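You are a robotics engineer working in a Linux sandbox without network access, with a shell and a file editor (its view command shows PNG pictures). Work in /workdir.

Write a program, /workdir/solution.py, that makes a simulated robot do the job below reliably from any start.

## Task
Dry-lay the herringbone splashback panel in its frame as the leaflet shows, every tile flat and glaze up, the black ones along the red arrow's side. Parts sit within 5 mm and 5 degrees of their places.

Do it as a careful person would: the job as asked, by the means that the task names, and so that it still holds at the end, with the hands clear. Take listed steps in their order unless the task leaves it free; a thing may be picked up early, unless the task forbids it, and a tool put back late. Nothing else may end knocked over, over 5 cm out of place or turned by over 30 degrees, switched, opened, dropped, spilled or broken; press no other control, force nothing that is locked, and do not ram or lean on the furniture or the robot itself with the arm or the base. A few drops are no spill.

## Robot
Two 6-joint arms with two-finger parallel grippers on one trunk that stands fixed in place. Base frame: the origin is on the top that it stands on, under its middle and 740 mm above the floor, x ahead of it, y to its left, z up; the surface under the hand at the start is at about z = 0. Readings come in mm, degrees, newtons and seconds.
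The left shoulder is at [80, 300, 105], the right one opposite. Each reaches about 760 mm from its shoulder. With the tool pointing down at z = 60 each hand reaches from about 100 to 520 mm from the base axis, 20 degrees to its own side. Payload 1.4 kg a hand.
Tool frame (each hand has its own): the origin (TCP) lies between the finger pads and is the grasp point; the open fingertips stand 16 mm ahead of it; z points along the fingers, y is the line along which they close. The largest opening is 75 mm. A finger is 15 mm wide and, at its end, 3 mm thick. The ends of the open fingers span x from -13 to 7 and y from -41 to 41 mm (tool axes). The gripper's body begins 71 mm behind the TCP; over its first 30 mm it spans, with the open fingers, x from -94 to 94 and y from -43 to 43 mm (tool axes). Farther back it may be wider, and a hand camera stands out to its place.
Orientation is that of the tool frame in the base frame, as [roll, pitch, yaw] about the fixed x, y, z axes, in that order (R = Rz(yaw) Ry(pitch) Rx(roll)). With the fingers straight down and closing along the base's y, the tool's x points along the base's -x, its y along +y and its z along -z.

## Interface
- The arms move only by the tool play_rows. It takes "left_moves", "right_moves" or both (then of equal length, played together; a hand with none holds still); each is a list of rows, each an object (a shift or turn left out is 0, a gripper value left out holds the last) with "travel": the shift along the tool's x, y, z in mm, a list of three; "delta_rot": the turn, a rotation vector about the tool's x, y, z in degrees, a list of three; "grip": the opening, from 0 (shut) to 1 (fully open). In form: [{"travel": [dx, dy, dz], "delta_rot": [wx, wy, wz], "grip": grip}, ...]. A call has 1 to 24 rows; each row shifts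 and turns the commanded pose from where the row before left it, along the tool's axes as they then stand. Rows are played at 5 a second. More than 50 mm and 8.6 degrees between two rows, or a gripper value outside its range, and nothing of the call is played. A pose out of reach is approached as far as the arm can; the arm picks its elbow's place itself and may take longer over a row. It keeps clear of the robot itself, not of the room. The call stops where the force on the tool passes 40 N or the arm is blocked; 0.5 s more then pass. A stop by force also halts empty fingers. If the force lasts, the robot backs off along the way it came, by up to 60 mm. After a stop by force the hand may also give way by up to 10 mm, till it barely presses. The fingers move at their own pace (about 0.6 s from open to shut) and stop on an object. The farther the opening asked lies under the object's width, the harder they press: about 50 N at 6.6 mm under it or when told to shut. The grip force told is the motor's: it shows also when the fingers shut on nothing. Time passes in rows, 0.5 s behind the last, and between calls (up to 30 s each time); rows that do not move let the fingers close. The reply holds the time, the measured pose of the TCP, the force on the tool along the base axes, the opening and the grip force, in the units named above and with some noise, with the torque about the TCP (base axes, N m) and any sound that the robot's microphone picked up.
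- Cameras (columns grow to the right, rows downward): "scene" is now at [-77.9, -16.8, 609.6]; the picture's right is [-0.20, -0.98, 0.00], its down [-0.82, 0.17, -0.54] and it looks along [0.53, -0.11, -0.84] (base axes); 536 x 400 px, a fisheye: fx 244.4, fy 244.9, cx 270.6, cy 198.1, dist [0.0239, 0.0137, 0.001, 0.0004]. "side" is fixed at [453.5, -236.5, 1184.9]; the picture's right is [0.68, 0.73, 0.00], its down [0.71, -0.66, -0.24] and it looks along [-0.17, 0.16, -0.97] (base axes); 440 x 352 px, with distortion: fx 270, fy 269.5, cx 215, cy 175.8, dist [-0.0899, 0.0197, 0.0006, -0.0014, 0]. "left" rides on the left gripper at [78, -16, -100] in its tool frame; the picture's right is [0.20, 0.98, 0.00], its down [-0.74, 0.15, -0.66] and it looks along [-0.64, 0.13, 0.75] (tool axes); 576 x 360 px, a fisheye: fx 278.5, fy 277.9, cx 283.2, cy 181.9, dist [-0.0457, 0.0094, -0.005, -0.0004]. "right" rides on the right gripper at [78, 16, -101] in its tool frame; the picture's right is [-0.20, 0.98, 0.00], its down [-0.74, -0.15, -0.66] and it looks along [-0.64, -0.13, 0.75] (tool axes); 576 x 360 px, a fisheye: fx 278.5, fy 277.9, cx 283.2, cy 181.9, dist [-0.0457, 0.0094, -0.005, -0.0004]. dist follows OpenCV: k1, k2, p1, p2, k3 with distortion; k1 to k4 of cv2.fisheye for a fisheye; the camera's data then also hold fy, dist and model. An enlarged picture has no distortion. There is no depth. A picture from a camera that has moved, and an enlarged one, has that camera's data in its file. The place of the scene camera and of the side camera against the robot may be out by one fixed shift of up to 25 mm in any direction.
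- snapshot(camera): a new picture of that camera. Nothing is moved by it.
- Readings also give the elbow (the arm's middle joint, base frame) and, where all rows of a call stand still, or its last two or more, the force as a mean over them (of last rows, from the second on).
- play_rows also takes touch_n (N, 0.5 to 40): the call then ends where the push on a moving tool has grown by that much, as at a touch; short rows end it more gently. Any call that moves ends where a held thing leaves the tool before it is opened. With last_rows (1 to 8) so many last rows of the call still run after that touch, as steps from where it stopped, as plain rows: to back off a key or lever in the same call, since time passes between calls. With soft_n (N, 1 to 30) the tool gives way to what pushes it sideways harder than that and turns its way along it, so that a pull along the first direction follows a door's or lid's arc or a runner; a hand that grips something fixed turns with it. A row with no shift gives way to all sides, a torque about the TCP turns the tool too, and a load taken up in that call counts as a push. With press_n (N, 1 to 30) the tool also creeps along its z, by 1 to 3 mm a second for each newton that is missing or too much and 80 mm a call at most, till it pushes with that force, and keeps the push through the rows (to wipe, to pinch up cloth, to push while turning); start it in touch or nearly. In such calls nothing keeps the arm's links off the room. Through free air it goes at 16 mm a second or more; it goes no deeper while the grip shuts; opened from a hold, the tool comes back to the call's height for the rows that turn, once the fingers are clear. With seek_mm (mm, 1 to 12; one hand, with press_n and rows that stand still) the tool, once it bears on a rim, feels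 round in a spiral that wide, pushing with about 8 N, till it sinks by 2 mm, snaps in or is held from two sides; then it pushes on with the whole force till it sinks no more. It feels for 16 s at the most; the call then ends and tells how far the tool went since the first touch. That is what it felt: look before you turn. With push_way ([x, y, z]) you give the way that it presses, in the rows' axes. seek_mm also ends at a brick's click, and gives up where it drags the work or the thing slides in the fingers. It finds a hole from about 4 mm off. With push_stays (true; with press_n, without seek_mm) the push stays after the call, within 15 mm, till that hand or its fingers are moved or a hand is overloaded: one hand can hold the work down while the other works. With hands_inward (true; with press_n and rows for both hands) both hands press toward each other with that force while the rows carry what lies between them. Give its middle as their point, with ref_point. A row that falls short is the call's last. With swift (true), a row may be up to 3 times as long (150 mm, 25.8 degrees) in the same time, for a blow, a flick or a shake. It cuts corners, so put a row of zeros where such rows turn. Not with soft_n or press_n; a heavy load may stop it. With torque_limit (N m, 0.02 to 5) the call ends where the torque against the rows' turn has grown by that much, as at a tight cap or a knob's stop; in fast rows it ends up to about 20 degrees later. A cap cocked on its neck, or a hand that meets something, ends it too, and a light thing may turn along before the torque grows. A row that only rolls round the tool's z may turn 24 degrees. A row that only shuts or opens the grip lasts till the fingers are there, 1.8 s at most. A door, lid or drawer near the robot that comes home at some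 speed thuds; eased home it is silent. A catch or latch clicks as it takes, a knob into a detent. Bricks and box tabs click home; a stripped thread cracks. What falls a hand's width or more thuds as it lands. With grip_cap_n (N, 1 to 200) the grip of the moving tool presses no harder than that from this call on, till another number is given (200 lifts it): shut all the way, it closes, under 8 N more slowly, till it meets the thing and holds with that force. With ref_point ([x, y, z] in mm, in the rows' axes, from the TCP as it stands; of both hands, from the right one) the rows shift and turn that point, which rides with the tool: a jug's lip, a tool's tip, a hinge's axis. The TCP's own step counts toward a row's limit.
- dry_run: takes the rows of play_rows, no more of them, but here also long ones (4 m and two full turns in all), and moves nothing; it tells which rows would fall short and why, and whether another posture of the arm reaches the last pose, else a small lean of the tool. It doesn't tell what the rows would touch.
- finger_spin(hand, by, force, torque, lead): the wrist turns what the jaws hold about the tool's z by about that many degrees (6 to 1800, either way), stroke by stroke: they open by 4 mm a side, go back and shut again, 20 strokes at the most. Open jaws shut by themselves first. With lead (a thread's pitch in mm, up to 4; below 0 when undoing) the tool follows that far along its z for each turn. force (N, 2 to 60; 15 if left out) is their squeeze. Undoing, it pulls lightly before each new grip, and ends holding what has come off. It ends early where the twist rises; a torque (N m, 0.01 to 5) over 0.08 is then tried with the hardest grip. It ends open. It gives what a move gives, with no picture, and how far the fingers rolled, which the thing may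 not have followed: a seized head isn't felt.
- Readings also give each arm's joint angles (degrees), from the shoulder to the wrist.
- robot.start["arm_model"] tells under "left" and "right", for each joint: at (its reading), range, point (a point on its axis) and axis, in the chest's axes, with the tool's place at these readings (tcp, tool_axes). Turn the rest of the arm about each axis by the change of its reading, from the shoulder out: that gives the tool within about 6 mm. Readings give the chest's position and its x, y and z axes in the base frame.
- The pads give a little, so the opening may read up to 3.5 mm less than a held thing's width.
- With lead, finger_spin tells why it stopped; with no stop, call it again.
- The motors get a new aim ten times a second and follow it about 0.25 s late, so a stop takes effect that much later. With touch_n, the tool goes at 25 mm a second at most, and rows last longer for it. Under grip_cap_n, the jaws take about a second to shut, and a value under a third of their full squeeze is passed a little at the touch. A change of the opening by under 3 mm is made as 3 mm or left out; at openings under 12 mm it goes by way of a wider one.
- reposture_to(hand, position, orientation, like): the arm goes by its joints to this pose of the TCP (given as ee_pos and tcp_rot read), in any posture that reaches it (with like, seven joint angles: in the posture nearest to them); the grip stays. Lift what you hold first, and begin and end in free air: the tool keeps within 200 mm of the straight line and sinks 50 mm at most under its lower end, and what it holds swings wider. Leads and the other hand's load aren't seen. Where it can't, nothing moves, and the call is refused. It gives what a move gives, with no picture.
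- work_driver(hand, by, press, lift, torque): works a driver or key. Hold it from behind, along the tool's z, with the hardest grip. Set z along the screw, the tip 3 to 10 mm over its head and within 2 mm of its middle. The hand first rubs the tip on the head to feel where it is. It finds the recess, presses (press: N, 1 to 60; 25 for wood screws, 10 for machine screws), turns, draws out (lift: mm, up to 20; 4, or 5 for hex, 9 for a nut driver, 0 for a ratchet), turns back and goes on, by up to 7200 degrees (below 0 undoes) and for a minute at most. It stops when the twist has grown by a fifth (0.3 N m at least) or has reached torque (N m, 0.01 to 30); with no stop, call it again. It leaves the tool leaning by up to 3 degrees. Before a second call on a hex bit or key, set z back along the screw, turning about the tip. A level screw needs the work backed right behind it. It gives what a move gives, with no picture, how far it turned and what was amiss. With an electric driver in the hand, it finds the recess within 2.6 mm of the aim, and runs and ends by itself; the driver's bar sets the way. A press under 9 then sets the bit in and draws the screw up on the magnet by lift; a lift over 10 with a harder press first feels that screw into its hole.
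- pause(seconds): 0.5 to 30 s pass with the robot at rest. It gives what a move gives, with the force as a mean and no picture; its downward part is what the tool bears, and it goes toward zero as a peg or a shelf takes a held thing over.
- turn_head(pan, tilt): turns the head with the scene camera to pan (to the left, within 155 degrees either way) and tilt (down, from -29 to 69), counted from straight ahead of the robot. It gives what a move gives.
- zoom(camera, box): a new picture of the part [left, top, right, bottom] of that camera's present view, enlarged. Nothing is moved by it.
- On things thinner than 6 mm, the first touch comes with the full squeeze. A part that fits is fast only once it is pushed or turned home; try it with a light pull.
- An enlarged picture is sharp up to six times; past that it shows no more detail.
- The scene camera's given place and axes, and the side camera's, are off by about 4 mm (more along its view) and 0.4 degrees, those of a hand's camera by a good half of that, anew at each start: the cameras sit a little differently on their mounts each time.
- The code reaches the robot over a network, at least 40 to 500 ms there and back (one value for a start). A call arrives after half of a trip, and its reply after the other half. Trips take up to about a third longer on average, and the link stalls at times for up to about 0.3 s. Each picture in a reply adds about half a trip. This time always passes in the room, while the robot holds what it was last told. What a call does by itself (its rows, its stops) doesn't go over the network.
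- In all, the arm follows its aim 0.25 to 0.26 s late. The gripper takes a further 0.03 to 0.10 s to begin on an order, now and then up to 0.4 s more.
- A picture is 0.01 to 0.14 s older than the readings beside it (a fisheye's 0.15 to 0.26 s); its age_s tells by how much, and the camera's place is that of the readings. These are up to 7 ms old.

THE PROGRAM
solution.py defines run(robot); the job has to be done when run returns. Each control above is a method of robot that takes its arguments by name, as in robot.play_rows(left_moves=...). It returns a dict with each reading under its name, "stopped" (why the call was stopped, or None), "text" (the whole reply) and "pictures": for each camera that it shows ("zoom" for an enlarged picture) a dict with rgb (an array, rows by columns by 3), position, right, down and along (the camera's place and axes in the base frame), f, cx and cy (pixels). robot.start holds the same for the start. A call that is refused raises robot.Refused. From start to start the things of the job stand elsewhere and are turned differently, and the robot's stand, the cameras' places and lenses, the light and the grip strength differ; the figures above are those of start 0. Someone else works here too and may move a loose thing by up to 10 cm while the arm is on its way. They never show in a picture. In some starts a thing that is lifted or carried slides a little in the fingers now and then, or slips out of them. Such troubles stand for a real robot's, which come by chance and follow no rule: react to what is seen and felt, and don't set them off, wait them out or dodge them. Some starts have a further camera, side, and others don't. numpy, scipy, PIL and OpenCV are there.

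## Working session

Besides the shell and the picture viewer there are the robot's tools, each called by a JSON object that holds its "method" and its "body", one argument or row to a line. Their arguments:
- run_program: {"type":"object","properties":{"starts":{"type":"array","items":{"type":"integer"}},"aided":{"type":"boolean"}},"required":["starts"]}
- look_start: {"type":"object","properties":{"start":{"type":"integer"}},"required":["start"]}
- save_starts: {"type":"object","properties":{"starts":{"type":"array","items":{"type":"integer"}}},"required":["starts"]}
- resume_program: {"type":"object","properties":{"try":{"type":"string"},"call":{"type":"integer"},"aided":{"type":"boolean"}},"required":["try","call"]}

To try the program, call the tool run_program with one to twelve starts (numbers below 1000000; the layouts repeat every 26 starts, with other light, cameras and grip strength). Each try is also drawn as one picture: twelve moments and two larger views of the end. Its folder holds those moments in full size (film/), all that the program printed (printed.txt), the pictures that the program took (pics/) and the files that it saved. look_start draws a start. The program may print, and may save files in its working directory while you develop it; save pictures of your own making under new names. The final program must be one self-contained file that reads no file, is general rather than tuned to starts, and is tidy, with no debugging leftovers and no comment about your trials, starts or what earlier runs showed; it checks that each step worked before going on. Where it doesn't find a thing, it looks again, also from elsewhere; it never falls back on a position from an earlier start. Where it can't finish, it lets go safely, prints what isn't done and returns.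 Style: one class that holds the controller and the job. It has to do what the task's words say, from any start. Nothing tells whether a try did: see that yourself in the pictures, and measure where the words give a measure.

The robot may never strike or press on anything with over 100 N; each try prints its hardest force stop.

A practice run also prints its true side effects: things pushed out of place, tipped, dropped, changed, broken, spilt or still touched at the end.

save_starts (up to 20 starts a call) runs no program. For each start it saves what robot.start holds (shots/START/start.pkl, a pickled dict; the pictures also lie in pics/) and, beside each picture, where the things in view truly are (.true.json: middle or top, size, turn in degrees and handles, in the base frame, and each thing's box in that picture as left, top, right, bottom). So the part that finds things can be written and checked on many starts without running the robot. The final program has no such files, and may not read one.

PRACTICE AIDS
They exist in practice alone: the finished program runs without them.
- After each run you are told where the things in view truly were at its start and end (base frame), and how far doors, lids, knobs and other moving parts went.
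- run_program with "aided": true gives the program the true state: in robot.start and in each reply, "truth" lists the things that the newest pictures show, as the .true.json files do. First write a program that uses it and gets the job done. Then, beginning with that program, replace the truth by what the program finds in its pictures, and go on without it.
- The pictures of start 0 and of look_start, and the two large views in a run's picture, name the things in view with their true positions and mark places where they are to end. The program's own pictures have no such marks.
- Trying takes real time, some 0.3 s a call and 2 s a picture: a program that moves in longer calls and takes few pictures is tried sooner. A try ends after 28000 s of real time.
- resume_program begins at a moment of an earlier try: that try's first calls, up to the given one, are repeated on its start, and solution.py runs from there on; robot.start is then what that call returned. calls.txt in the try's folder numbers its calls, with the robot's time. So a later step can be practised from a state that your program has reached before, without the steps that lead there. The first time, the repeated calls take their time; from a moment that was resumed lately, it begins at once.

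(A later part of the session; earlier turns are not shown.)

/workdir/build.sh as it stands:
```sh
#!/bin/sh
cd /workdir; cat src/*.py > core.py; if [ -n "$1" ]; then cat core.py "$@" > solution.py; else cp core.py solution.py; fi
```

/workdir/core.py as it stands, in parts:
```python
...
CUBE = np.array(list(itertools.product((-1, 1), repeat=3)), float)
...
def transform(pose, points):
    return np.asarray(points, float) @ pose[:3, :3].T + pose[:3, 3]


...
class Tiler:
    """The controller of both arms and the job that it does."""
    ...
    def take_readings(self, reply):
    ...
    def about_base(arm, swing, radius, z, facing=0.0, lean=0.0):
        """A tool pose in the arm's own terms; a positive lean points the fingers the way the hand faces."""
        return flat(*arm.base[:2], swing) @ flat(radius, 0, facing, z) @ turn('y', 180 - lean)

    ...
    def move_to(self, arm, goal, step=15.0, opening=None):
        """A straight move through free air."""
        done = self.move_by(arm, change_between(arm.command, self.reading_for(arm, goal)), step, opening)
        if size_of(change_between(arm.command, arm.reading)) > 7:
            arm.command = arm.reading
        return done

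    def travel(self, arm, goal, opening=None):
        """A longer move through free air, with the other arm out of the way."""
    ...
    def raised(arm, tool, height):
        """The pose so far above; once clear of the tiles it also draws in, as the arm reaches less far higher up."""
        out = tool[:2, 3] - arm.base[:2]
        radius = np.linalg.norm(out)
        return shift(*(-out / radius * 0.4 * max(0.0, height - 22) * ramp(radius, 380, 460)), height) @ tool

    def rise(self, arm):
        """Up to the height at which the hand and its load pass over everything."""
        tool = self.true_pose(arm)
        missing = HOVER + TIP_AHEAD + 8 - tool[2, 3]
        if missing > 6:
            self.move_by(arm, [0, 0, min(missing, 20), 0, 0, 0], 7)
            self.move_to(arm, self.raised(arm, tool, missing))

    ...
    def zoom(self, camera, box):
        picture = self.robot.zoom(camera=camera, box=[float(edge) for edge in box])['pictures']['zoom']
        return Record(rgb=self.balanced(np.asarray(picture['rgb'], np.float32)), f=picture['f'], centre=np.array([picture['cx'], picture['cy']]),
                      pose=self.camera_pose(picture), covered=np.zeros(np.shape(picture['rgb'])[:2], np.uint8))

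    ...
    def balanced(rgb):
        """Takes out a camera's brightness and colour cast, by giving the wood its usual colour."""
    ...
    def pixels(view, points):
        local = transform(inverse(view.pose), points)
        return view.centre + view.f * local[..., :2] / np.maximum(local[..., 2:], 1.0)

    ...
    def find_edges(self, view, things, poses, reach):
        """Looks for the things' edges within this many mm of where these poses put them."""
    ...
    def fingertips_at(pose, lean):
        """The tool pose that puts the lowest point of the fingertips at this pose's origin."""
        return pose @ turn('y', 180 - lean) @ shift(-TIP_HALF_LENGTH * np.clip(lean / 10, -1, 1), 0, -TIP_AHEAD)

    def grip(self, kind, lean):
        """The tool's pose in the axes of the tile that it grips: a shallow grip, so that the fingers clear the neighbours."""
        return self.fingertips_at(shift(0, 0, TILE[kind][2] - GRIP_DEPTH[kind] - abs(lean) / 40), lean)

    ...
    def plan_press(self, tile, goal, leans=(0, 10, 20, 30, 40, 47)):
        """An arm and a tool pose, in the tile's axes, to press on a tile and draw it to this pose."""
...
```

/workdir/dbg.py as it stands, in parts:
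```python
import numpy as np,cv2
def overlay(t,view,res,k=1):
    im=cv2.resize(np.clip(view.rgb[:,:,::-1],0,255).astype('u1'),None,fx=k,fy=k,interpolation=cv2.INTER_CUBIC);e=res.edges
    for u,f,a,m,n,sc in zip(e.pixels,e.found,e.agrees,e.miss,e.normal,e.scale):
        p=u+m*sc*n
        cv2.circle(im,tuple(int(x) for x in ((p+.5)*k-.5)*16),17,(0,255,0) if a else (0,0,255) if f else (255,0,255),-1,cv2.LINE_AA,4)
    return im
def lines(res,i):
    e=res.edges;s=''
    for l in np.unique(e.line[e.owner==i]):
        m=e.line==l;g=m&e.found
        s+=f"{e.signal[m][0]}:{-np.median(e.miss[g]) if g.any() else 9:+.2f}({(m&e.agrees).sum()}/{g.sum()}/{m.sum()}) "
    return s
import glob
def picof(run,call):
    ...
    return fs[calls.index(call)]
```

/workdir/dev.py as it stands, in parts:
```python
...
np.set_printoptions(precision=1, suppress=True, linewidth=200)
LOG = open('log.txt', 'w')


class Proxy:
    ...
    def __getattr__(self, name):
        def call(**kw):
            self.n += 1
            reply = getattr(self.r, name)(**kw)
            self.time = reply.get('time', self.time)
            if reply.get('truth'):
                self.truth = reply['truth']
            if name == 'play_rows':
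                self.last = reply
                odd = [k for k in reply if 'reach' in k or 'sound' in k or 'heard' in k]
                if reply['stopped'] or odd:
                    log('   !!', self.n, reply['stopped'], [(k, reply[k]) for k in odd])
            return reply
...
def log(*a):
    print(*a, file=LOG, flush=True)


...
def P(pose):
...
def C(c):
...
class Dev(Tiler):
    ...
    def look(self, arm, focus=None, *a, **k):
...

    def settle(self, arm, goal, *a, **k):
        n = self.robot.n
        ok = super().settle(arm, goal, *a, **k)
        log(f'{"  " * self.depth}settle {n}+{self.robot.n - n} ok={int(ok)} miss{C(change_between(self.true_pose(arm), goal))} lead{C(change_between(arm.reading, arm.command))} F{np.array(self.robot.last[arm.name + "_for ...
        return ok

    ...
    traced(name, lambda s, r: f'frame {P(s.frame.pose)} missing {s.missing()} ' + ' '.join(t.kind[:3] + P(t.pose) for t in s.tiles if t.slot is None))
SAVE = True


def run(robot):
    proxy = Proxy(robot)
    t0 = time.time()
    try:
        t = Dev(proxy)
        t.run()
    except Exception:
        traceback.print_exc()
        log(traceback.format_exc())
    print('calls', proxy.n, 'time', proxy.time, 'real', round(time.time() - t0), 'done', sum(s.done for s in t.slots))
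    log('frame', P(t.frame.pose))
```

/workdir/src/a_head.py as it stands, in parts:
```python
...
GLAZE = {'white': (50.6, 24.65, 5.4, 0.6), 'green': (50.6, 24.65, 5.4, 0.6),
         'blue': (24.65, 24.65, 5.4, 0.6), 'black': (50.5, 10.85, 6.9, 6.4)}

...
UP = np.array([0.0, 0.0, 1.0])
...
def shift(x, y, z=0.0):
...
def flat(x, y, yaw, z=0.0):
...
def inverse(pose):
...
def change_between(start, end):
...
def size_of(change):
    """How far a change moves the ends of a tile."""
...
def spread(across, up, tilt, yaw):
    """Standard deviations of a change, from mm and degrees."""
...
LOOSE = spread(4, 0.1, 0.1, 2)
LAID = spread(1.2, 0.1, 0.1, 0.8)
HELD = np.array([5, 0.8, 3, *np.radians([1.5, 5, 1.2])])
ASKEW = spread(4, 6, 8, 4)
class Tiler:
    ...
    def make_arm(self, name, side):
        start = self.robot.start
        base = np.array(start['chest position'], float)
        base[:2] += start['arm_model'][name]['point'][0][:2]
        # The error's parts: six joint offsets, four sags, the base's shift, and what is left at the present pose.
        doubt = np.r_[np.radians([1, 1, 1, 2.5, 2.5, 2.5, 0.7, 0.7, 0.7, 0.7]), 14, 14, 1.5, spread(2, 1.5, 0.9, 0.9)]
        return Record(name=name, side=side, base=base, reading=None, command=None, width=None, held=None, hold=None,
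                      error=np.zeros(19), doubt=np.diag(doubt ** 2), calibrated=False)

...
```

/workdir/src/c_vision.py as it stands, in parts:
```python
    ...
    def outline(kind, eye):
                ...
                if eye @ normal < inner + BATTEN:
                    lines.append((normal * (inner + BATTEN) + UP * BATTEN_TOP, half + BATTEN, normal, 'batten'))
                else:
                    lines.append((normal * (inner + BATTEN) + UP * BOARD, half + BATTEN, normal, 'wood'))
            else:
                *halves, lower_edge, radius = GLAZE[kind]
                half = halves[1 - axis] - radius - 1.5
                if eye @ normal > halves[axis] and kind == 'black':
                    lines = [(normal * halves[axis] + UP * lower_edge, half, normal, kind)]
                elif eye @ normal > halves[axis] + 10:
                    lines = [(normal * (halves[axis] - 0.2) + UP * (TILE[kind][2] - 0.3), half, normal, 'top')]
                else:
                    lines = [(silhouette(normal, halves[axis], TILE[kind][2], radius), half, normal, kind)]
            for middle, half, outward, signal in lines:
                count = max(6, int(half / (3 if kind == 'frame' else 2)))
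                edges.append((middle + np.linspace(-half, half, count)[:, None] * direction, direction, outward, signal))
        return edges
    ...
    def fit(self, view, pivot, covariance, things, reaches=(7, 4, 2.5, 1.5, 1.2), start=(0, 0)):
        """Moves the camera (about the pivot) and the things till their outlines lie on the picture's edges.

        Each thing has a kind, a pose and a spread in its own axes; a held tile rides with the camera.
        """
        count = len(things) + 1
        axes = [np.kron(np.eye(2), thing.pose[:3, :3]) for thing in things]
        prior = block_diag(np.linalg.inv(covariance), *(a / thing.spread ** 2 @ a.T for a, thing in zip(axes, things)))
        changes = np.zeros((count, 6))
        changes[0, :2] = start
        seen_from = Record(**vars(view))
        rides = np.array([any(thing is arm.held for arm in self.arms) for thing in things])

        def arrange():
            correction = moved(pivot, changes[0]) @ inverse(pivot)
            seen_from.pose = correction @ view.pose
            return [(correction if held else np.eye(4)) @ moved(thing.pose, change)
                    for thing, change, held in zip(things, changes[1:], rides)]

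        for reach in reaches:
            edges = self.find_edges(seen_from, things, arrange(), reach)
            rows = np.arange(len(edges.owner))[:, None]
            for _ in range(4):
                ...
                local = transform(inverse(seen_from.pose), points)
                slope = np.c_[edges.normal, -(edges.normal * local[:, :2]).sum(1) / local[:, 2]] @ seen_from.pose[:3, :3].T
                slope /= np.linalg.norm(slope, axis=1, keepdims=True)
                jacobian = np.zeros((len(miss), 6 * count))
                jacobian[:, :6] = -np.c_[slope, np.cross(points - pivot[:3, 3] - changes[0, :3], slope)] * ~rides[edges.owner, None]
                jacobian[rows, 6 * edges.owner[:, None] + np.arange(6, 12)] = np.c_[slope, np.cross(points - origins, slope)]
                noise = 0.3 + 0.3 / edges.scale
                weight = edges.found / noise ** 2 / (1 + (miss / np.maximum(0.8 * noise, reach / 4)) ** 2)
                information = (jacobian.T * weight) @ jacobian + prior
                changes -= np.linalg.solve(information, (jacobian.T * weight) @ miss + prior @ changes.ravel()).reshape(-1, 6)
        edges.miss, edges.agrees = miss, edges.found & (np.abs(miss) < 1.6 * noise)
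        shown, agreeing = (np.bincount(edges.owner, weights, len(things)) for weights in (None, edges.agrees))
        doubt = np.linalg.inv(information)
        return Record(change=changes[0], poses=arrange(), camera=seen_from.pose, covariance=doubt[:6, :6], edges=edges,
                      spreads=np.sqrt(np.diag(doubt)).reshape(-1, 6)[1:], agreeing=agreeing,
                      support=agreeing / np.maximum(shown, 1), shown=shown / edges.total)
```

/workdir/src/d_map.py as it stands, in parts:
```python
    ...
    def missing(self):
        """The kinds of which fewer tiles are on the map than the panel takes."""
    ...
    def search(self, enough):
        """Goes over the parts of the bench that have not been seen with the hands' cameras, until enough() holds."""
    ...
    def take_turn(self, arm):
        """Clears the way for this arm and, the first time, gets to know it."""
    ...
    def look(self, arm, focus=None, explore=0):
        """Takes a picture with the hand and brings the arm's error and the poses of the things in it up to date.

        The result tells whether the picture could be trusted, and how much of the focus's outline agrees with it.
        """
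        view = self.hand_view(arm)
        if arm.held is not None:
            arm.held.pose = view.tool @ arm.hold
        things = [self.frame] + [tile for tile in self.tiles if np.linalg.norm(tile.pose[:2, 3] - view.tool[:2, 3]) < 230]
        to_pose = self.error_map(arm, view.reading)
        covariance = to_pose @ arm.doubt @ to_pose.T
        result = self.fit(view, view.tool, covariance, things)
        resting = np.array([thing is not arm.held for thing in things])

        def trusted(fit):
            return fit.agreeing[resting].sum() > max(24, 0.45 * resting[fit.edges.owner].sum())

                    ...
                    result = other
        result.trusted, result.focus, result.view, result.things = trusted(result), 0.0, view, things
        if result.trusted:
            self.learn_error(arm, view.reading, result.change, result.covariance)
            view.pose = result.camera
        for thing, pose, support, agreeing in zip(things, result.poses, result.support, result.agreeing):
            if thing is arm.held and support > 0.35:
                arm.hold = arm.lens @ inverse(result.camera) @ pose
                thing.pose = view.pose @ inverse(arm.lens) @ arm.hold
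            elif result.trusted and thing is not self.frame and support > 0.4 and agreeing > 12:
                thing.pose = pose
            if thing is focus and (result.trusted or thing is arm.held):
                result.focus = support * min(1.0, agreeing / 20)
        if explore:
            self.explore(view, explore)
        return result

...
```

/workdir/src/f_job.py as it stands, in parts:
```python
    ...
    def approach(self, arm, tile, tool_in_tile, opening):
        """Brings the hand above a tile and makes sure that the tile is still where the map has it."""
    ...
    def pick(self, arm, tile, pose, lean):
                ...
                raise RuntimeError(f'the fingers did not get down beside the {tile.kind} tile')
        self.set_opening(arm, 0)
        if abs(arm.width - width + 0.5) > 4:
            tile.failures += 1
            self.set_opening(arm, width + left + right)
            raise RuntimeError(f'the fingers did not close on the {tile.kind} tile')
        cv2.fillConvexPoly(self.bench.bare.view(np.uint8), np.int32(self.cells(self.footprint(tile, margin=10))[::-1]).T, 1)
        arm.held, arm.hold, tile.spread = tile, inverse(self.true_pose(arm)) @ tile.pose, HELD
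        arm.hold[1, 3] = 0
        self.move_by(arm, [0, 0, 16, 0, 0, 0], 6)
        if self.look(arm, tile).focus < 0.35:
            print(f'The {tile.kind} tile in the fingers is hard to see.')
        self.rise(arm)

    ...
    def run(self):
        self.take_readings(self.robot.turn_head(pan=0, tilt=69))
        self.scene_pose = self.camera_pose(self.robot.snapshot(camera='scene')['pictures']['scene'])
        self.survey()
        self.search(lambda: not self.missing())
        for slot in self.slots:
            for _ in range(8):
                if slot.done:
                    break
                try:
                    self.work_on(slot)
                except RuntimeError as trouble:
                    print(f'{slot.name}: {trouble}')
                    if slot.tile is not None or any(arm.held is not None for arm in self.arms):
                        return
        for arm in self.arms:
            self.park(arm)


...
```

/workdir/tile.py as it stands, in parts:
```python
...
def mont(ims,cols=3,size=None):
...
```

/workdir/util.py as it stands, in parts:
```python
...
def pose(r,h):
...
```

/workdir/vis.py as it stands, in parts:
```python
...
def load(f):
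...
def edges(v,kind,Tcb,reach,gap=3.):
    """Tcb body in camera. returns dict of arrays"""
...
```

View /workdir/pics/z.png

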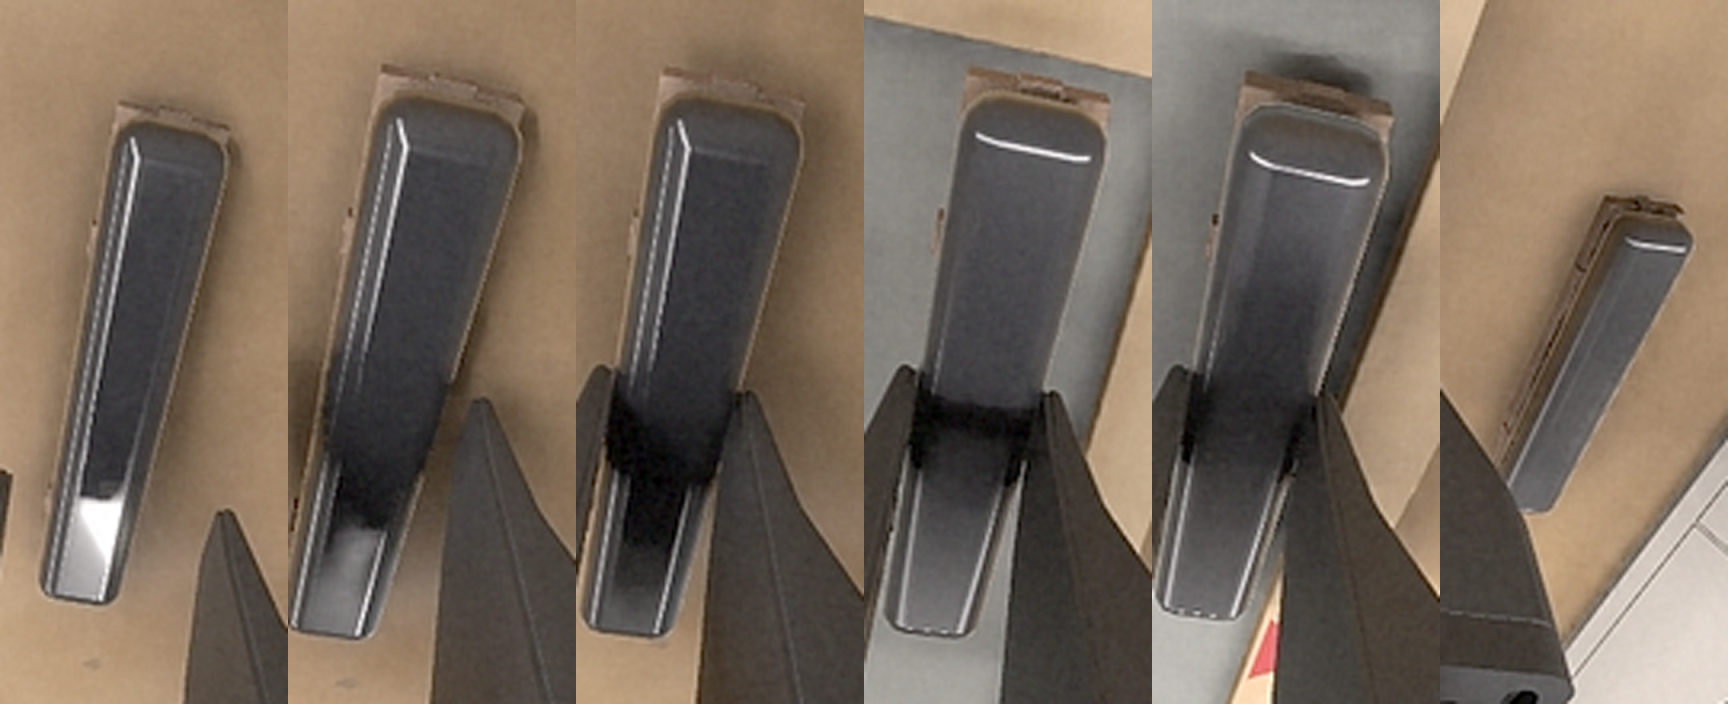

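```bash
cd /workdir && python3 - <<'EOF'
import re
def sub(f,a,b,n=1):
    s=open(f).read();assert s.count(a)>=1,(f,a);open(f,'w').write(s.replace(a,b) if n==0 else s.replace(a,b,n))
sub('src/a_head.py',"'black': (50.5, 10.85, 6.9, 6.4)}","'black': (50.2, 9.2, 9.5, 4.5)}")
sub('src/a_head.py',"HELD = np.array([5, 0.8, 3, *np.radians([1.5, 5, 1.2])])","HELD = np.array([1.5, 0.7, 0.5, *np.radians([0.5, 0.6, 0.8])])")
sub('src/a_head.py',"held=None, hold=None,","held=None, hold=None, grasp=None,")
sub('src/c_vision.py',"lines = [(normal * halves[axis] + UP * lower_edge, half, normal, kind)]","lines = [(normal * halves[axis] + UP * lower_edge, half, normal, 'glaze')]")
sub('src/c_vision.py',"""                information = (jacobian.T * weight) @ jacobian + prior
                changes -= np.linalg.solve(information, (jacobian.T * weight) @ miss + prior @ changes.ravel()).reshape(-1, 6)
""","""                # All points of one edge share a small error, and a thing may lie much farther off than expected.
                by_line = (np.unique(edges.line)[:, None] == edges.line) * weight
                shared = by_line / (by_line.sum(1) + 1e-9)[:, None]
                bias = shared @ (noise * np.where(rounded[edges.owner], 1.1, 0.5))
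                weighted = jacobian.T * weight - ((by_line @ jacobian).T * bias ** 2 / (1 + by_line.sum(1) * bias ** 2)) @ by_line
                prior = block_diag(*(part / (1 + change @ part @ change / 12) for part, change in zip(priors, changes)))
                information = weighted @ jacobian + prior
                changes -= np.linalg.solve(information, weighted @ miss + prior @ changes.ravel()).reshape(-1, 6)
""")
sub('src/c_vision.py',"prior = block_diag(np.linalg.inv(covariance), *(a / thing.spread ** 2 @ a.T for a, thing in zip(axes, things)))","priors = [np.linalg.inv(covariance)] + [a / thing.spread ** 2 @ a.T for a, thing in zip(axes, things)]")
sub('src/c_vision.py',"""for thing in things])

        def arrange""","""for thing in things])
        rounded = np.array([thing.kind == 'black' for thing in things])

        def arrange""")
sub('src/d_map.py',"arm.held.pose = view.tool @ arm.hold\n","arm.held.pose = view.tool @ arm.grasp\n")
sub('src/d_map.py',"""                thing.pose = view.pose @ inverse(arm.lens) @ arm.hold
""","""                thing.pose = view.pose @ inverse(arm.lens) @ arm.hold
                if size_of(change_between(arm.grasp, arm.hold)) > 3:
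                    arm.grasp = arm.hold
""")
sub('src/f_job.py',"""        arm.hold[1, 3] = 0
""","""        arm.hold[1, 3] = 0
        arm.grasp = arm.hold
""")
sub('dev.py',"""    def settle(self""","""    def fit(self, view, pivot, covariance, things, *a, **k):
        light = Record(**{key: v for key, v in vars(view).items() if key not in ('rgb', 'covered')}, covered=np.packbits(view.covered))
        r = super().fit(view, pivot, covariance, things, *a, **k)
        if hasattr(view, 'tool') and len(things) > 1:
            pickle.dump((self.robot.n, light, covariance, [Record(kind=t.kind, pose=t.pose, spread=t.spread, held=any(t is arm.held for arm in self.arms)) for t in things], a, r.camera, r.poses, self.robot.truth), FITS)
            FITS.flush()
        return r

    def settle(self""")
sub('dev.py',"LOG = open('log.txt', 'w')","LOG = open('log.txt', 'w')\nFITS = open('fits.pkl', 'wb')\nRESUME = None")
sub('dev.py',"log('   !!', self.n, reply['stopped'], [(k, reply[k]) for k in odd])","log('   !!', self.n, reply['stopped'], [(k[:24], str(reply[k])[:90]) for k in odd])")
sub('dev.py',"""        t = Dev(proxy)
        t.run()
""","""        if RESUME:
            state, proxy.start = pickle.load(open('/workdir/runs/' + RESUME, 'rb'))
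            proxy.n = int(RESUME[-8:-4])
            t = Dev.__new__(Dev)
            vars(t).update(state)
            t.robot = proxy
            for arm in t.arms:
                vars(arm).setdefault('grasp', arm.hold)
            for tile in t.tiles:
                tile.spread = next((s for s in (LOOSE, LAID, HELD, ASKEW) if np.allclose(s, tile.spread)), tile.spread)
            job(t)
        else:
            t = Dev(proxy)
            t.run()
""")
sub('dev.py',"SAVE = True\n","SAVE = True\n\n\ndef job(t):\n    t.lay_panel()\n")
sub('src/f_job.py',"""        self.search(lambda: not self.missing())
        for slot""","""        self.search(lambda: not self.missing())
        self.lay_panel()

    def lay_panel(self):
        for slot""")
EOF
cat > x1.py <<'EOF'
RESUME='014_start18/S0044.pkl'
def job(t):
    L,R=t.arms
    def raw(arm,d,r=(0,0,0),n=1,**k):
        Rm=arm.reading[:3,:3]
        rep=t.robot.play_rows(**{arm.name+'_moves':[{'travel':(Rm.T@np.array(d,float)).tolist(),'delta_rot':(Rm.T@np.array(r,float)).tolist()}]*n},**k);t.take_readings(rep)
        log('raw',d,r,n,'->',C(change_between(ref,arm.reading)),np.array(rep[arm.name+'_force']),np.array(rep[arm.name+'_joint angles']))
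    t.take_turn(L)
    # looks at pencils
    pen=[x for x in t.tiles if x.kind=='black']
    p=min(pen,key=lambda x:math.dist(x.pose[:2,3],(410,294)))
    for yaw,h in ((0,42),(0,5),(90,42),(180-45,30)):
        tool=shift(0,0,h+(10 if yaw else 0))@flat(*p.pose[:2,3],-33+yaw*(1 if yaw<100 else -0.3))@t.grip('black',0)
        t.rise(L);t.travel(L,t.raised(L,tool,max(0,42-h)),40);t.move_to(L,tool);t.look(L,p)
    t.rise(L)
    p=min(pen,key=lambda x:math.dist(x.pose[:2,3],(520,-15)))
    for x,y,yaw in ((450,60,-90),(440,20,-45),(430,10,0),(480,20,-90)):
        try:
            t.travel(L,t.fingertips_at(flat(x,y,yaw,35),20),60);t.look(L,p)
        except RuntimeError as e: log(e)
    # out of reach
    t.travel(L,t.about_base(L,0,400,80));t.settle(L,t.about_base(L,0,400,80));ref=L.reading
    raw(L,(10,0,0),n=14);raw(L,(0,0,0));raw(L,(-10,0,0),n=6);raw(L,(0,0,0))
    raw(L,(0,0,0),(0,3,0),n=8);raw(L,(0,0,0));raw(L,(-10,0,0),n=6);raw(L,(0,0,0))
    L.command=L.reading
    t.travel(L,t.about_base(L,0,380,80))
    # drag on top
    for kind,xy,depth in (('green',(264,311),10),('green',(345,179),6),('black',(410,294),8)):
        g=min((x for x in t.tiles if x.kind==kind),key=lambda x:math.dist(x.pose[:2,3],xy))
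        goal=shift(0,25)@g.pose
        _,arm,press=t.plan_press(g,goal)
        t.approach(arm,g,press,0)
        t.move_to(arm,shift(0,0,10)@g.pose@press,12);t.settle(arm,shift(0,0,3)@g.pose@press,1.0);t.look(arm,g)
        ref=arm.reading;log('press',kind,depth,arm.name,P(press))
        raw(arm,(0,0,-(depth+3)/3),n=3)
        for i in range(5): raw(arm,(0,2.5,0),n=2)
        t.look(arm,g)
        raw(arm,(0,0,8),n=5);arm.command=arm.reading
        g.spread=spread(10,.1,.1,5);t.look(arm,g,explore=150)
EOF
./build.sh dev.py x1.py
```

```text
(no output)
```

{"method": "resume_program", "body": {
  "try": "014_start18",
  "call": 44,
  "aided": true
}}

```text
start 18: the program ran to its end; ended at 195 s after 89 calls; force stops 0; side effects: none; picture: runs/015_start18/film.png
truly, at the start (base frame, mm): black pencil tile middle [519.0, -15.0, 8.0], turned -88.0 degrees; black pencil tile middle [464.0, -520.0, 8.0], turned 9.0 degrees; black pencil tile middle [406.0, 297.0, 8.0], turned -34.0 degrees; square blue tile middle [604.0, -365.0, 6.0], turned -91.0 degrees; white tile middle [417.0, -379.0, 6.0], turned 0.0 degrees; white tile middle [190.0, -275.0, 6.0], turned -45.0 degrees; square blue tile middle [494.0, -168.0, 6.0], turned -110.0 degrees; green tile middle [359.0, 493.0, 6.0], turned -131.0 degrees; green tile middle [341.0, 182.0, 6.0], turned 91.0 degrees; green tile middle [172.0, 437.0, 6.0], turned -94.0 degrees; green tile middle [260.0, 315.0, 6.0], turned 109.0 degrees; white tile middle [307.0, -508.0, 6.0], turned 52.0 degrees; white tile middle [158.0, -421.0, 6.0], turned 21.0 degrees; white tile middle [117.0, -65.0, 6.0], turned 125.0 degrees; square blue tile middle [545.0, 305.0, 6.0], turned -159.0 degrees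; square blue tile middle [507.0, 136.0, 6.0], turned -92.0 degrees
truly, at the end (base frame, mm): black pencil tile middle [519.0, -15.0, 8.0], turned -88.0 degrees; black pencil tile middle [464.0, -520.0, 8.0], turned 9.0 degrees; black pencil tile middle [407.0, 313.0, 8.0], turned -34.0 degrees; square blue tile middle [604.0, -365.0, 6.0], turned -91.0 degrees; white tile middle [417.0, -379.0, 6.0], turned 0.0 degrees; white tile middle [190.0, -275.0, 6.0], turned -45.0 degrees; square blue tile middle [494.0, -168.0, 6.0], turned -110.0 degrees; green tile middle [359.0, 493.0, 6.0], turned -131.0 degrees; green tile middle [345.0, 193.0, 6.0], turned 92.0 degrees; green tile middle [172.0, 437.0, 6.0], turned -94.0 degrees; green tile middle [263.0, 325.0, 6.0], turned 109.0 degrees; white tile middle [307.0, -508.0, 6.0], turned 52.0 degrees; white tile middle [158.0, -421.0, 6.0], turned 21.0 degrees; white tile middle [117.0, -65.0, 6.0], turned 125.0 degrees; square blue tile middle [545.0, 305.0, 6.0], turned -159.0 degrees; square blue tile middle [507.0, 136.0, 6.0], turned -92.0 degrees
calls 133 time 194.6 real 75 done 0
```

```bash
cd /workdir && cat runs/015_start18/log.txt | cut -c1-220
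```

```text
look 48 l tr=1 d[-0.3 -1.7 1.8|0.0 -0.2 -0.0] sd[1.1 1.  0.9] n=180/210 foc=0.59 (409.7,295.9,-0.0|146.9) moved[-0.1 1.9 -0.0|0.0 0.0 0.5] est-true [ 3.7 -1.1 -0. ] 0.9
look 51 l tr=1 d[0.1 0.2 -0.3|-0.2 -0.0 -0.0] sd[1.  1.  0.7] n=132/157 foc=0.68 (410.1,294.4,-0.0|146.0) moved[0.4 -1.5 0.0|-0.0 -0.0 -0.9] est-true [ 4.1 -2.6 -0. ] 0.0
look 56 l tr=1 d[-0.7 0.2 -0.0|-0.5 0.1 0.0] sd[1.5 1.5 0.6] n=219/219 foc=1.00 (410.1,294.8,-0.0|146.6) moved[0.0 0.4 0.0|0.0 0.0 0.6] est-true [ 4.1 -2.2 -0. ] 0.6
look 59 l tr=1 d[-0.9 -0.6 1.0|-0.0 -0.5 0.4] sd[1.2 1.  0.8] n=248/260 foc=1.00 (408.9,294.8,-0.0|146.7) moved[-1.2 -0.0 0.0|0.0 0.0 0.1] est-true [ 2.9 -2.2 -0. ] 0.7
look 61 l tr=1 d[0.1 -0.4 -2.0|0.4 -0.0 -0.1] sd[0.2 0.3 0.4] n=322/334 foc=0.47 (524.1,-17.3,0.0|92.7) moved[0.0 0.0 0.0|0.0 0.0 0.0] est-true [ 5.1 -2.3  0. ] 0.7
look 63 l tr=1 d[-0.3 1.4 -0.9|0.5 0.2 0.2] sd[0.5 0.2 0.5] n=198/229 foc=0.07 (524.1,-17.3,0.0|92.7) moved[0.0 0.0 0.0|0.0 0.0 0.0] est-true [ 5.1 -2.3  0. ] 0.7
look 65 l tr=1 d[0.2 0.7 -1.0|0.1 0.2 0.0] sd[0.8 0.9 0.7] n=213/239 foc=0.06 (524.1,-17.3,0.0|92.7) moved[0.0 0.0 0.0|0.0 0.0 0.0] est-true [ 5.1 -2.3  0. ] 0.7
look 67 l tr=1 d[-0.2 -2.0 0.4|0.4 -0.3 -0.1] sd[0.2 0.2 0.6] n=183/249 foc=0.50 (524.7,-19.9,-0.0|91.3) moved[0.6 -2.6 -0.0|0.0 0.0 -1.3] est-true [ 5.7 -4.9 -0. ] -0.7
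settle 68+9 ok=0 miss[-0.2 0.9 -0.0|0.1 0.1 0.1] lead[0.8 0.7 -0.6|0.0 -0.0 0.2] F[5.1 0.6 1.7]
   !! 78 None [('left hand out of reach, ', 'row 4 (row 4: joint 4 at its end (1 is at the shoulder); short by 7.0 mm and 0.0 degrees)')]
raw (10, 0, 0) (0, 0, 0) 14 -> [31.6 1.9 0.3|0.0 -0.3 0.2] [-12.   -0.8  -3.6] [-0.1 51.   0.  41.5 87.8 91.1  1.4]
raw (0, 0, 0) (0, 0, 0) 1 -> [31.6 1.4 0.7|0.0 -0.3 0.2] [-2.4 -0.2 -0.7] [ 0.  50.9  0.  41.5 87.8 91.1  1.5]
raw (-10, 0, 0) (0, 0, 0) 6 -> [-25.7 0.5 -3.2|-0.0 0.2 0.2] [ 5.  -1.1  1.3] [ 0.1 33.3  0.  72.4 74.9 91.1  1.6]
raw (0, 0, 0) (0, 0, 0) 1 -> [-26.8 0.7 -2.7|-0.0 0.2 0.2] [2.2 0.1 0.3] [ 0.1 33.1  0.  72.7 75.  91.1  1.6]
   !! 82 None [('left hand out of reach, ', 'row 4 (row 4: joint 4 at its end (1 is at the shoulder); short by 1.0 mm and 3.0 degrees)')]
raw (0, 0, 0) (0, 3, 0) 8 -> [-27.2 1.1 -0.8|0.1 8.6 0.2] [-1.7  0.3 -0.9] [ 0.  42.5  0.  59.  87.7 91.1  1.5]
raw (0, 0, 0) (0, 0, 0) 1 -> [-27.2 1.1 -0.8|0.1 8.6 0.2] [-1.4 -0.2 -1.6] [ 0.  42.5  0.  59.  87.7 91.1  1.5]
raw (-10, 0, 0) (0, 0, 0) 6 -> [-88.0 1.7 -1.0|0.1 9.0 0.2] [ 4.3 -0.8  0.8] [-0.1 27.3  0.  83.5 78.8 91.1  1.4]
raw (0, 0, 0) (0, 0, 0) 1 -> [-88.1 1.4 -1.1|0.1 9.1 0.2] [2.  0.  0.7] [-0.1 27.3  0.  83.5 78.8 91.1  1.4]
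look 88 l tr=1 d[0.8 -0.2 0.5|-0.2 -0.6 0.2] sd[0.6 1.4 0.8] n=193/229 foc=1.00 (264.3,312.4,0.0|109.3) moved[1.8 0.4 -0.0|-0.0 -0.0 0.1] est-true [ 4.3 -2.6  0. ] 0.3
settle 89+1 ok=1 miss[0.2 -0.1 0.8|-0.0 0.0 0.2] lead[-0.2 0.2 -0.2|0.0 0.5 0.0] F[ 0.8 -0.4  1.9]
look 91 l tr=1 d[-0.1 -0.0 0.1|-0.1 -0.1 -0.2] sd[0.6 1.3 0.6] n=146/154 foc=1.00 (264.2,313.0,0.0|109.7) moved[-0.1 0.6 -0.0|-0.0 -0.0 0.4] est-true [ 4.2 -2.   0. ] 0.7
press green 10 left (0.0,-0.0,28.0|180.0)
raw (0, 0, -4.333333333333333) (0, 0, 0) 3 -> [0.7 -0.5 -1.6|0.2 -0.2 -0.0] [-1.  -0.7 11.9] [  7.4  -7.    0.  134.2  54.   91.5 -62.3]
raw (0, 2.5, 0) (0, 0, 0) 2 -> [0.3 1.0 -1.4|-0.7 -0.1 0.1] [-1.  -5.7 14.1] [  6.4  -7.2   0.  134.2  54.1  90.7 -63.2]
raw (0, 2.5, 0) (0, 0, 0) 2 -> [0.3 1.5 -1.2|-1.7 -0.2 0.1] [-0.8 -5.6 14.8] [  5.4  -7.5   0.  134.2  54.2  89.7 -64.1]
raw (0, 2.5, 0) (0, 0, 0) 2 -> [1.5 5.4 -1.4|-2.2 -0.3 0.3] [-1.5 -5.9 13.9] [  4.   -7.4   0.  134.1  54.1  89.2 -65.5]
raw (0, 2.5, 0) (0, 0, 0) 2 -> [1.4 6.2 -1.6|-3.4 -0.3 0.3] [-2.3 -7.8 16. ] [  3.   -7.6   0.  134.1  54.2  88.1 -66.4]
raw (0, 2.5, 0) (0, 0, 0) 2 -> [2.4 11.8 -1.6|-3.2 -0.3 0.1] [-2.1 -5.7 12.9] [  1.6  -7.4   0.  133.9  54.2  88.3 -68. ]
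look 98 l tr=1 d[-0.1 -0.4 0.3|-0.4 -0.1 -0.0] sd[0.6 1.3 0.6] n=136/165 foc=0.76 (270.4,312.6,0.0|109.5) moved[6.2 -0.3 0.0|-0.0 -0.0 -0.1] est-true [  7.4 -12.4   0. ] 0.5
raw (0, 0, 8) (0, 0, 0) 5 -> [1.9 21.5 25.8|-0.5 0.2 0.1] [ 3.5 -1.5  0.6] [  1.1  -9.1   0.  129.2  61.2  91.  -68.5]
look 100 l tr=1 d[0.4 0.3 -0.4|0.2 -0.1 0.1] sd[0.6 1.3 0.5] n=171/204 foc=0.76 (271.7,308.7,0.0|109.6) moved[1.3 -3.9 0.0|-0.0 -0.0 0.0] est-true [  8.7 -16.3   0. ] 0.6
look 104 l tr=1 d[0.2 -1.1 -0.3|0.1 -0.1 0.0] sd[0.6 0.4 0.3] n=314/338 foc=1.00 (345.2,178.2,-0.0|91.6) moved[0.8 -1.0 -0.0|-0.0 0.0 -0.3] est-true [ 4.2 -3.8 -0. ] 0.6
settle 105+2 ok=1 miss[0.7 -0.3 0.2|0.0 -0.2 0.6] lead[0.7 0.5 -1.3|-0.7 0.3 0.4] F[ 3.9 -2.2  1.2]
look 108 l tr=1 d[-0.7 0.0 0.2|0.1 -0.0 -0.1] sd[0.6 0.4 0.3] n=242/263 foc=1.00 (345.2,178.0,-0.0|91.6) moved[-0.1 -0.2 -0.0|-0.0 -0.0 -0.0] est-true [ 4.2 -4.  -0. ] 0.6
press green 6 left (0.0,-0.0,28.0|180.0)
raw (0, 0, -3.0) (0, 0, 0) 3 -> [1.4 0.9 -2.7|-0.1 -0.1 0.1] [ 1.5 -0.9  6.5] [ 29.7  15.7   0.  109.3  55.9  91.  -57.9]
raw (0, 2.5, 0) (0, 0, 0) 2 -> [1.5 1.6 -2.6|-0.7 -0.6 0.1] [ 0.5 -3.9  5.1] [ 29.5  14.9   0.  110.2  55.1  90.7 -58.2]
raw (0, 2.5, 0) (0, 0, 0) 2 -> [1.5 2.1 -2.5|-1.5 -0.6 -0.1] [-1.2 -3.7  5.8] [ 29.   14.6   0.  110.5  54.8  90.  -58.8]
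raw (0, 2.5, 0) (0, 0, 0) 2 -> [3.1 6.8 -2.6|-1.8 -0.7 -0.1] [ 0.5 -3.2  5.2] [ 28.   14.1   0.  111.   54.5  89.8 -59.8]
raw (0, 2.5, 0) (0, 0, 0) 2 -> [4.5 11.3 -2.9|-1.9 -1.0 -0.1] [ 1.  -2.9  5.4] [ 27.2  13.6   0.  111.6  54.1  89.8 -60.6]
raw (0, 2.5, 0) (0, 0, 0) 2 -> [4.8 15.1 -2.7|-2.3 -1.3 -0.1] [ 0.7 -3.3  4.2] [ 26.4  13.    0.  112.3  53.5  89.6 -61.3]
look 115 l tr=1 d[-0.2 -1.2 0.2|-0.2 -0.0 -0.1] sd[0.6 0.4 0.3] n=222/260 foc=0.72 (349.1,178.1,-0.0|91.8) moved[4.0 0.1 -0.0|-0.0 0.0 0.2] est-true [  4.1 -14.9  -0. ] -0.2
raw (0, 0, 8) (0, 0, 0) 5 -> [-0.4 23.3 26.2|-0.4 0.7 0.2] [ 0.6 -0.5 -1.4] [ 25.9  11.7   0.  107.4  62.4  90.4 -61.5]
look 117 l tr=1 d[0.5 0.2 -0.2|0.1 0.0 0.1] sd[0.6 0.4 0.3] n=275/307 foc=0.74 (349.4,178.1,-0.0|91.8) moved[0.2 0.0 -0.0|-0.0 0.0 0.0] est-true [  4.4 -14.9  -0. ] -0.2
look 121 l tr=1 d[0.3 0.0 0.7|-0.3 -0.1 -0.1] sd[0.8 1.1 0.8] n=236/274 foc=0.86 (409.7,295.0,-0.0|146.1) moved[-1.1 0.6 0.0|-0.0 -0.0 -0.2] est-true [ 3.7 -2.  -0. ] 0.1
settle 122+1 ok=1 miss[-0.3 -0.0 -0.6|-0.1 0.4 0.1] lead[-2.1 -0.8 -6.7|-0.2 1.1 -0.1] F[ 2.3 -1.   1.3]
look 124 l tr=1 d[-0.0 -0.1 0.1|0.0 -0.0 0.1] sd[0.9 1.1 0.7] n=157/185 foc=1.00 (409.8,294.6,-0.0|146.2) moved[0.1 -0.4 0.0|0.0 0.0 0.1] est-true [ 3.8 -2.4 -0. ] 0.2
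press black 8 left (0.0,-0.0,32.0|180.0)
raw (0, 0, -3.6666666666666665) (0, 0, 0) 3 -> [-0.3 0.8 -3.5|0.0 -0.0 0.1] [ 1.3 -0.7  5.8] [  4.4  27.4   0.   92.1  61.2  91.7 -28.1]
raw (0, 2.5, 0) (0, 0, 0) 2 -> [-0.4 1.9 -3.5|-0.2 -0.3 0.2] [ 1.1 -2.8  4.9] [  4.2  27.1   0.   92.4  60.8  91.5 -28.3]
raw (0, 2.5, 0) (0, 0, 0) 2 -> [-0.2 2.7 -3.4|-1.0 -0.2 0.2] [ 1.7 -3.1  7. ] [  3.7  27.    0.   92.4  60.8  90.7 -28.7]
raw (0, 2.5, 0) (0, 0, 0) 2 -> [-0.2 7.3 -3.5|-1.4 -0.4 0.3] [ 1.7 -1.2  5.7] [  2.8  26.9   0.   92.7  60.6  90.2 -29.5]
raw (0, 2.5, 0) (0, 0, 0) 2 -> [0.1 13.3 -3.4|-1.4 -0.3 0.3] [-1.7 -2.5  5.9] [  1.9  26.9   0.   92.6  60.6  90.3 -30.4]
raw (0, 2.5, 0) (0, 0, 0) 2 -> [0.3 18.9 -3.4|-1.3 -0.4 0.3] [-1.1 -2.5  5.4] [  1.1  26.9   0.   92.6  60.6  90.4 -31.2]
look 131 l tr=1 d[-0.1 -0.9 0.5|-0.3 0.0 -0.1] sd[1.1 1.2 0.9] n=92/151 foc=0.00 (409.8,294.6,-0.0|146.2) moved[0.0 0.0 0.0|0.0 0.0 0.0] est-true [  2.8 -18.4  -0. ] 0.2
raw (0, 0, 8) (0, 0, 0) 5 -> [0.1 22.8 23.5|-0.5 0.8 0.2] [-3.1 -0.3 -1.1] [  0.9  26.6   0.   87.1  67.6  91.2 -31.5]
look 133 l tr=1 d[-0.0 0.4 0.0|0.2 -0.3 0.2] sd[1.  0.9 0.8] n=167/228 foc=0.00 (409.8,294.6,-0.0|146.2) moved[0.0 0.0 0.0|0.0 0.0 0.0] est-true [  2.8 -18.4  -0. ] 0.2
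frame (325.2,-53.0,-0.0|0.3)
```

```bash
cd /workdir && cat > off.py <<'EOF'
"""offline access to saved fits"""
import pickle,numpy as np,cv2,importlib,math
import core
from core import *
from dbg import *
np.set_printoptions(precision=2,suppress=True,linewidth=200)
def fits(run):
    out={}
    with open(f'runs/{run}/fits.pkl','rb') as f:
        while True:
            try:r=pickle.load(f)
            except Exception:break
            out.setdefault(r[0],[]).append(r)
    return out
def load(run,rec,first=0):
    n,light,cov,things,a,camera,poses,truth=rec
    v=Record(**vars(light));im=cv2.imread(picof('runs/'+run,n-first))[:,:,::-1]
    v.rgb=Tiler.balanced(im.astype('f4'));v.covered=np.unpackbits(light.covered).reshape(im.shape[:2])
    t=Tiler.__new__(Tiler);t.arms=[Record(held=next((x for x in things if x.held),None))]
    return t,v,cov,things,camera,poses,truth
EOF
head -3 runs/015_start18/calls.txt; r=runs/015_start18; python3 tile.py 3 0.8 $r/L0048.jpg $r/L0051.jpg $r/L0061.jpg $r/L0063.jpg $r/L0065.jpg $r/L0067.jpg; ls $r/pics | head
```

```text
1 1.3 s turn_head
2 1.5 s snapshot
3 5.4 s play_rows
057_zoom.json
057_zoom.png
062_zoom.json
062_zoom.png
066_zoom.json
066_zoom.png
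072_zoom.json
072_zoom.png
076_zoom.json
076_zoom.png
```

View /workdir/pics/z.png

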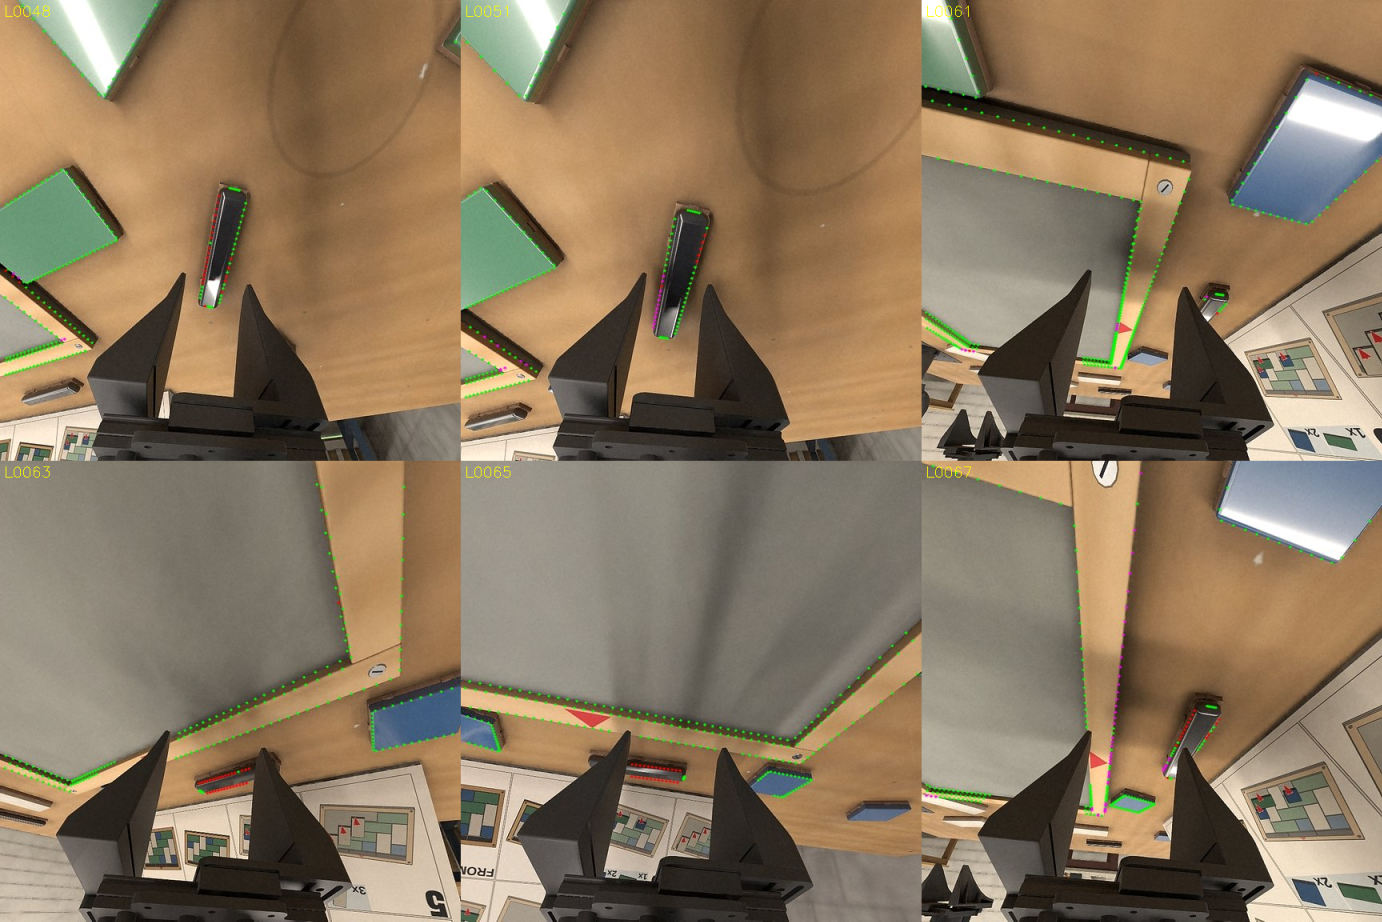

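```bash
cd /workdir && cat > t9.py <<'EOF'
from off import *
from tile import mont
import sys
run='015_start18';F=fits(run)
calls=[int(l.split()[0]) for l in open(f'runs/{run}/calls.txt') if l.split()[-1]=='zoom']
import off,glob
fs=sorted(glob.glob(f'runs/{run}/pics/*zoom.png'))
off.picof=lambda r,n:fs[[c for c in calls if c>44].index(n)]
ims=[]
for n in (48,51,56,59,61,63,65,67,121,124):
    t,v,cov,things,cam,poses,truth=load(run,F[n][-1]);v.pose=cam
    for i,th in enumerate(things):
        if th.kind=='black':
            if th.pose[1,3]<100: th.pose=flat(524,-18,92.4)
            else: th.pose=flat(409.8,294.6,146.3)
            px=t.pixels(v,transform(th.pose,CUBE*[52,11,8]+[0,0,8]))
            if px.min()<0 or px.max()>576: continue
            e=t.find_edges(v,[th],[th.pose],3.5)
            if not len(e.owner):continue
            pred=t.pixels(v,transform(th.pose,e.local));off_=((e.pixels-pred)*e.normal).sum(1)/e.scale
            eye=transform(inverse(th.pose),cam[:3,3])
            print(n,eye.round(),[(e.local[e.line==l].mean(0).round(1).tolist(),np.percentile(off_[(e.line==l)&e.found],[20,50,80]).round(1).tolist()) for l in np.unique(e.line) if (e.found&(e.line==l)).any()])
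            c=px.mean(0).astype(int);k=4
            im=cv2.resize((255*np.clip(v.rgb[:,:,::-1]/255,0,1)**.7).astype('u1'),None,fx=k,fy=k,interpolation=cv2.INTER_CUBIC)
            for p,q,f in zip(pred,e.pixels,e.found):
                cv2.circle(im,tuple(((p+.5)*k-.5).astype(int)),2,(0,255,0),-1);cv2.circle(im,tuple(((q+.5)*k-.5).astype(int)),2,(0,0,255) if f else (255,0,255),-1)
            if n in(48,56,59,63,65,67):ims.append(im[max(0,c[1]-75)*k:(c[1]+75)*k,max(0,c[0]-70)*k:(c[0]+70)*k])
cv2.imwrite('pics/z.png',mont(ims,3))
EOF
python3 t9.py
```

```text
48 [ 81.  16. 170.] []
51 [ 84.  14. 133.] [([-0.0, 9.2, 9.5], [-1.6, -1.6, -1.5]), ([-0.0, -9.1, 12.4], [-3.8, -3.8, -3.7])]
56 [-12.  80. 178.] []
59 [ 74. -40. 168.] [([-0.0, 9.0, 12.9], [0.3, 0.3, 0.3]), ([8.4, -9.2, 9.5], [0.6, 0.6, 0.6])]
61 [194.  81. 121.] []
63 [118. 169. 122.] [([-14.7, -7.0, 15.4], [-2.5, -2.2, -2.0])]
65 [ 25. 204. 122.] [([21.0, 9.2, 9.5], [-2.8, -2.8, -2.8]), ([18.9, -6.7, 15.5], [-2.0, -1.3, -0.6])]
67 [148.  54. 123.] [([23.2, -8.6, 13.8], [0.5, 0.5, 0.5])]
121 [ 82.  13. 181.] []
124 [ 83.  13. 138.] [([18.9, 9.2, 9.5], [0.1, 0.6, 1.0])]
```

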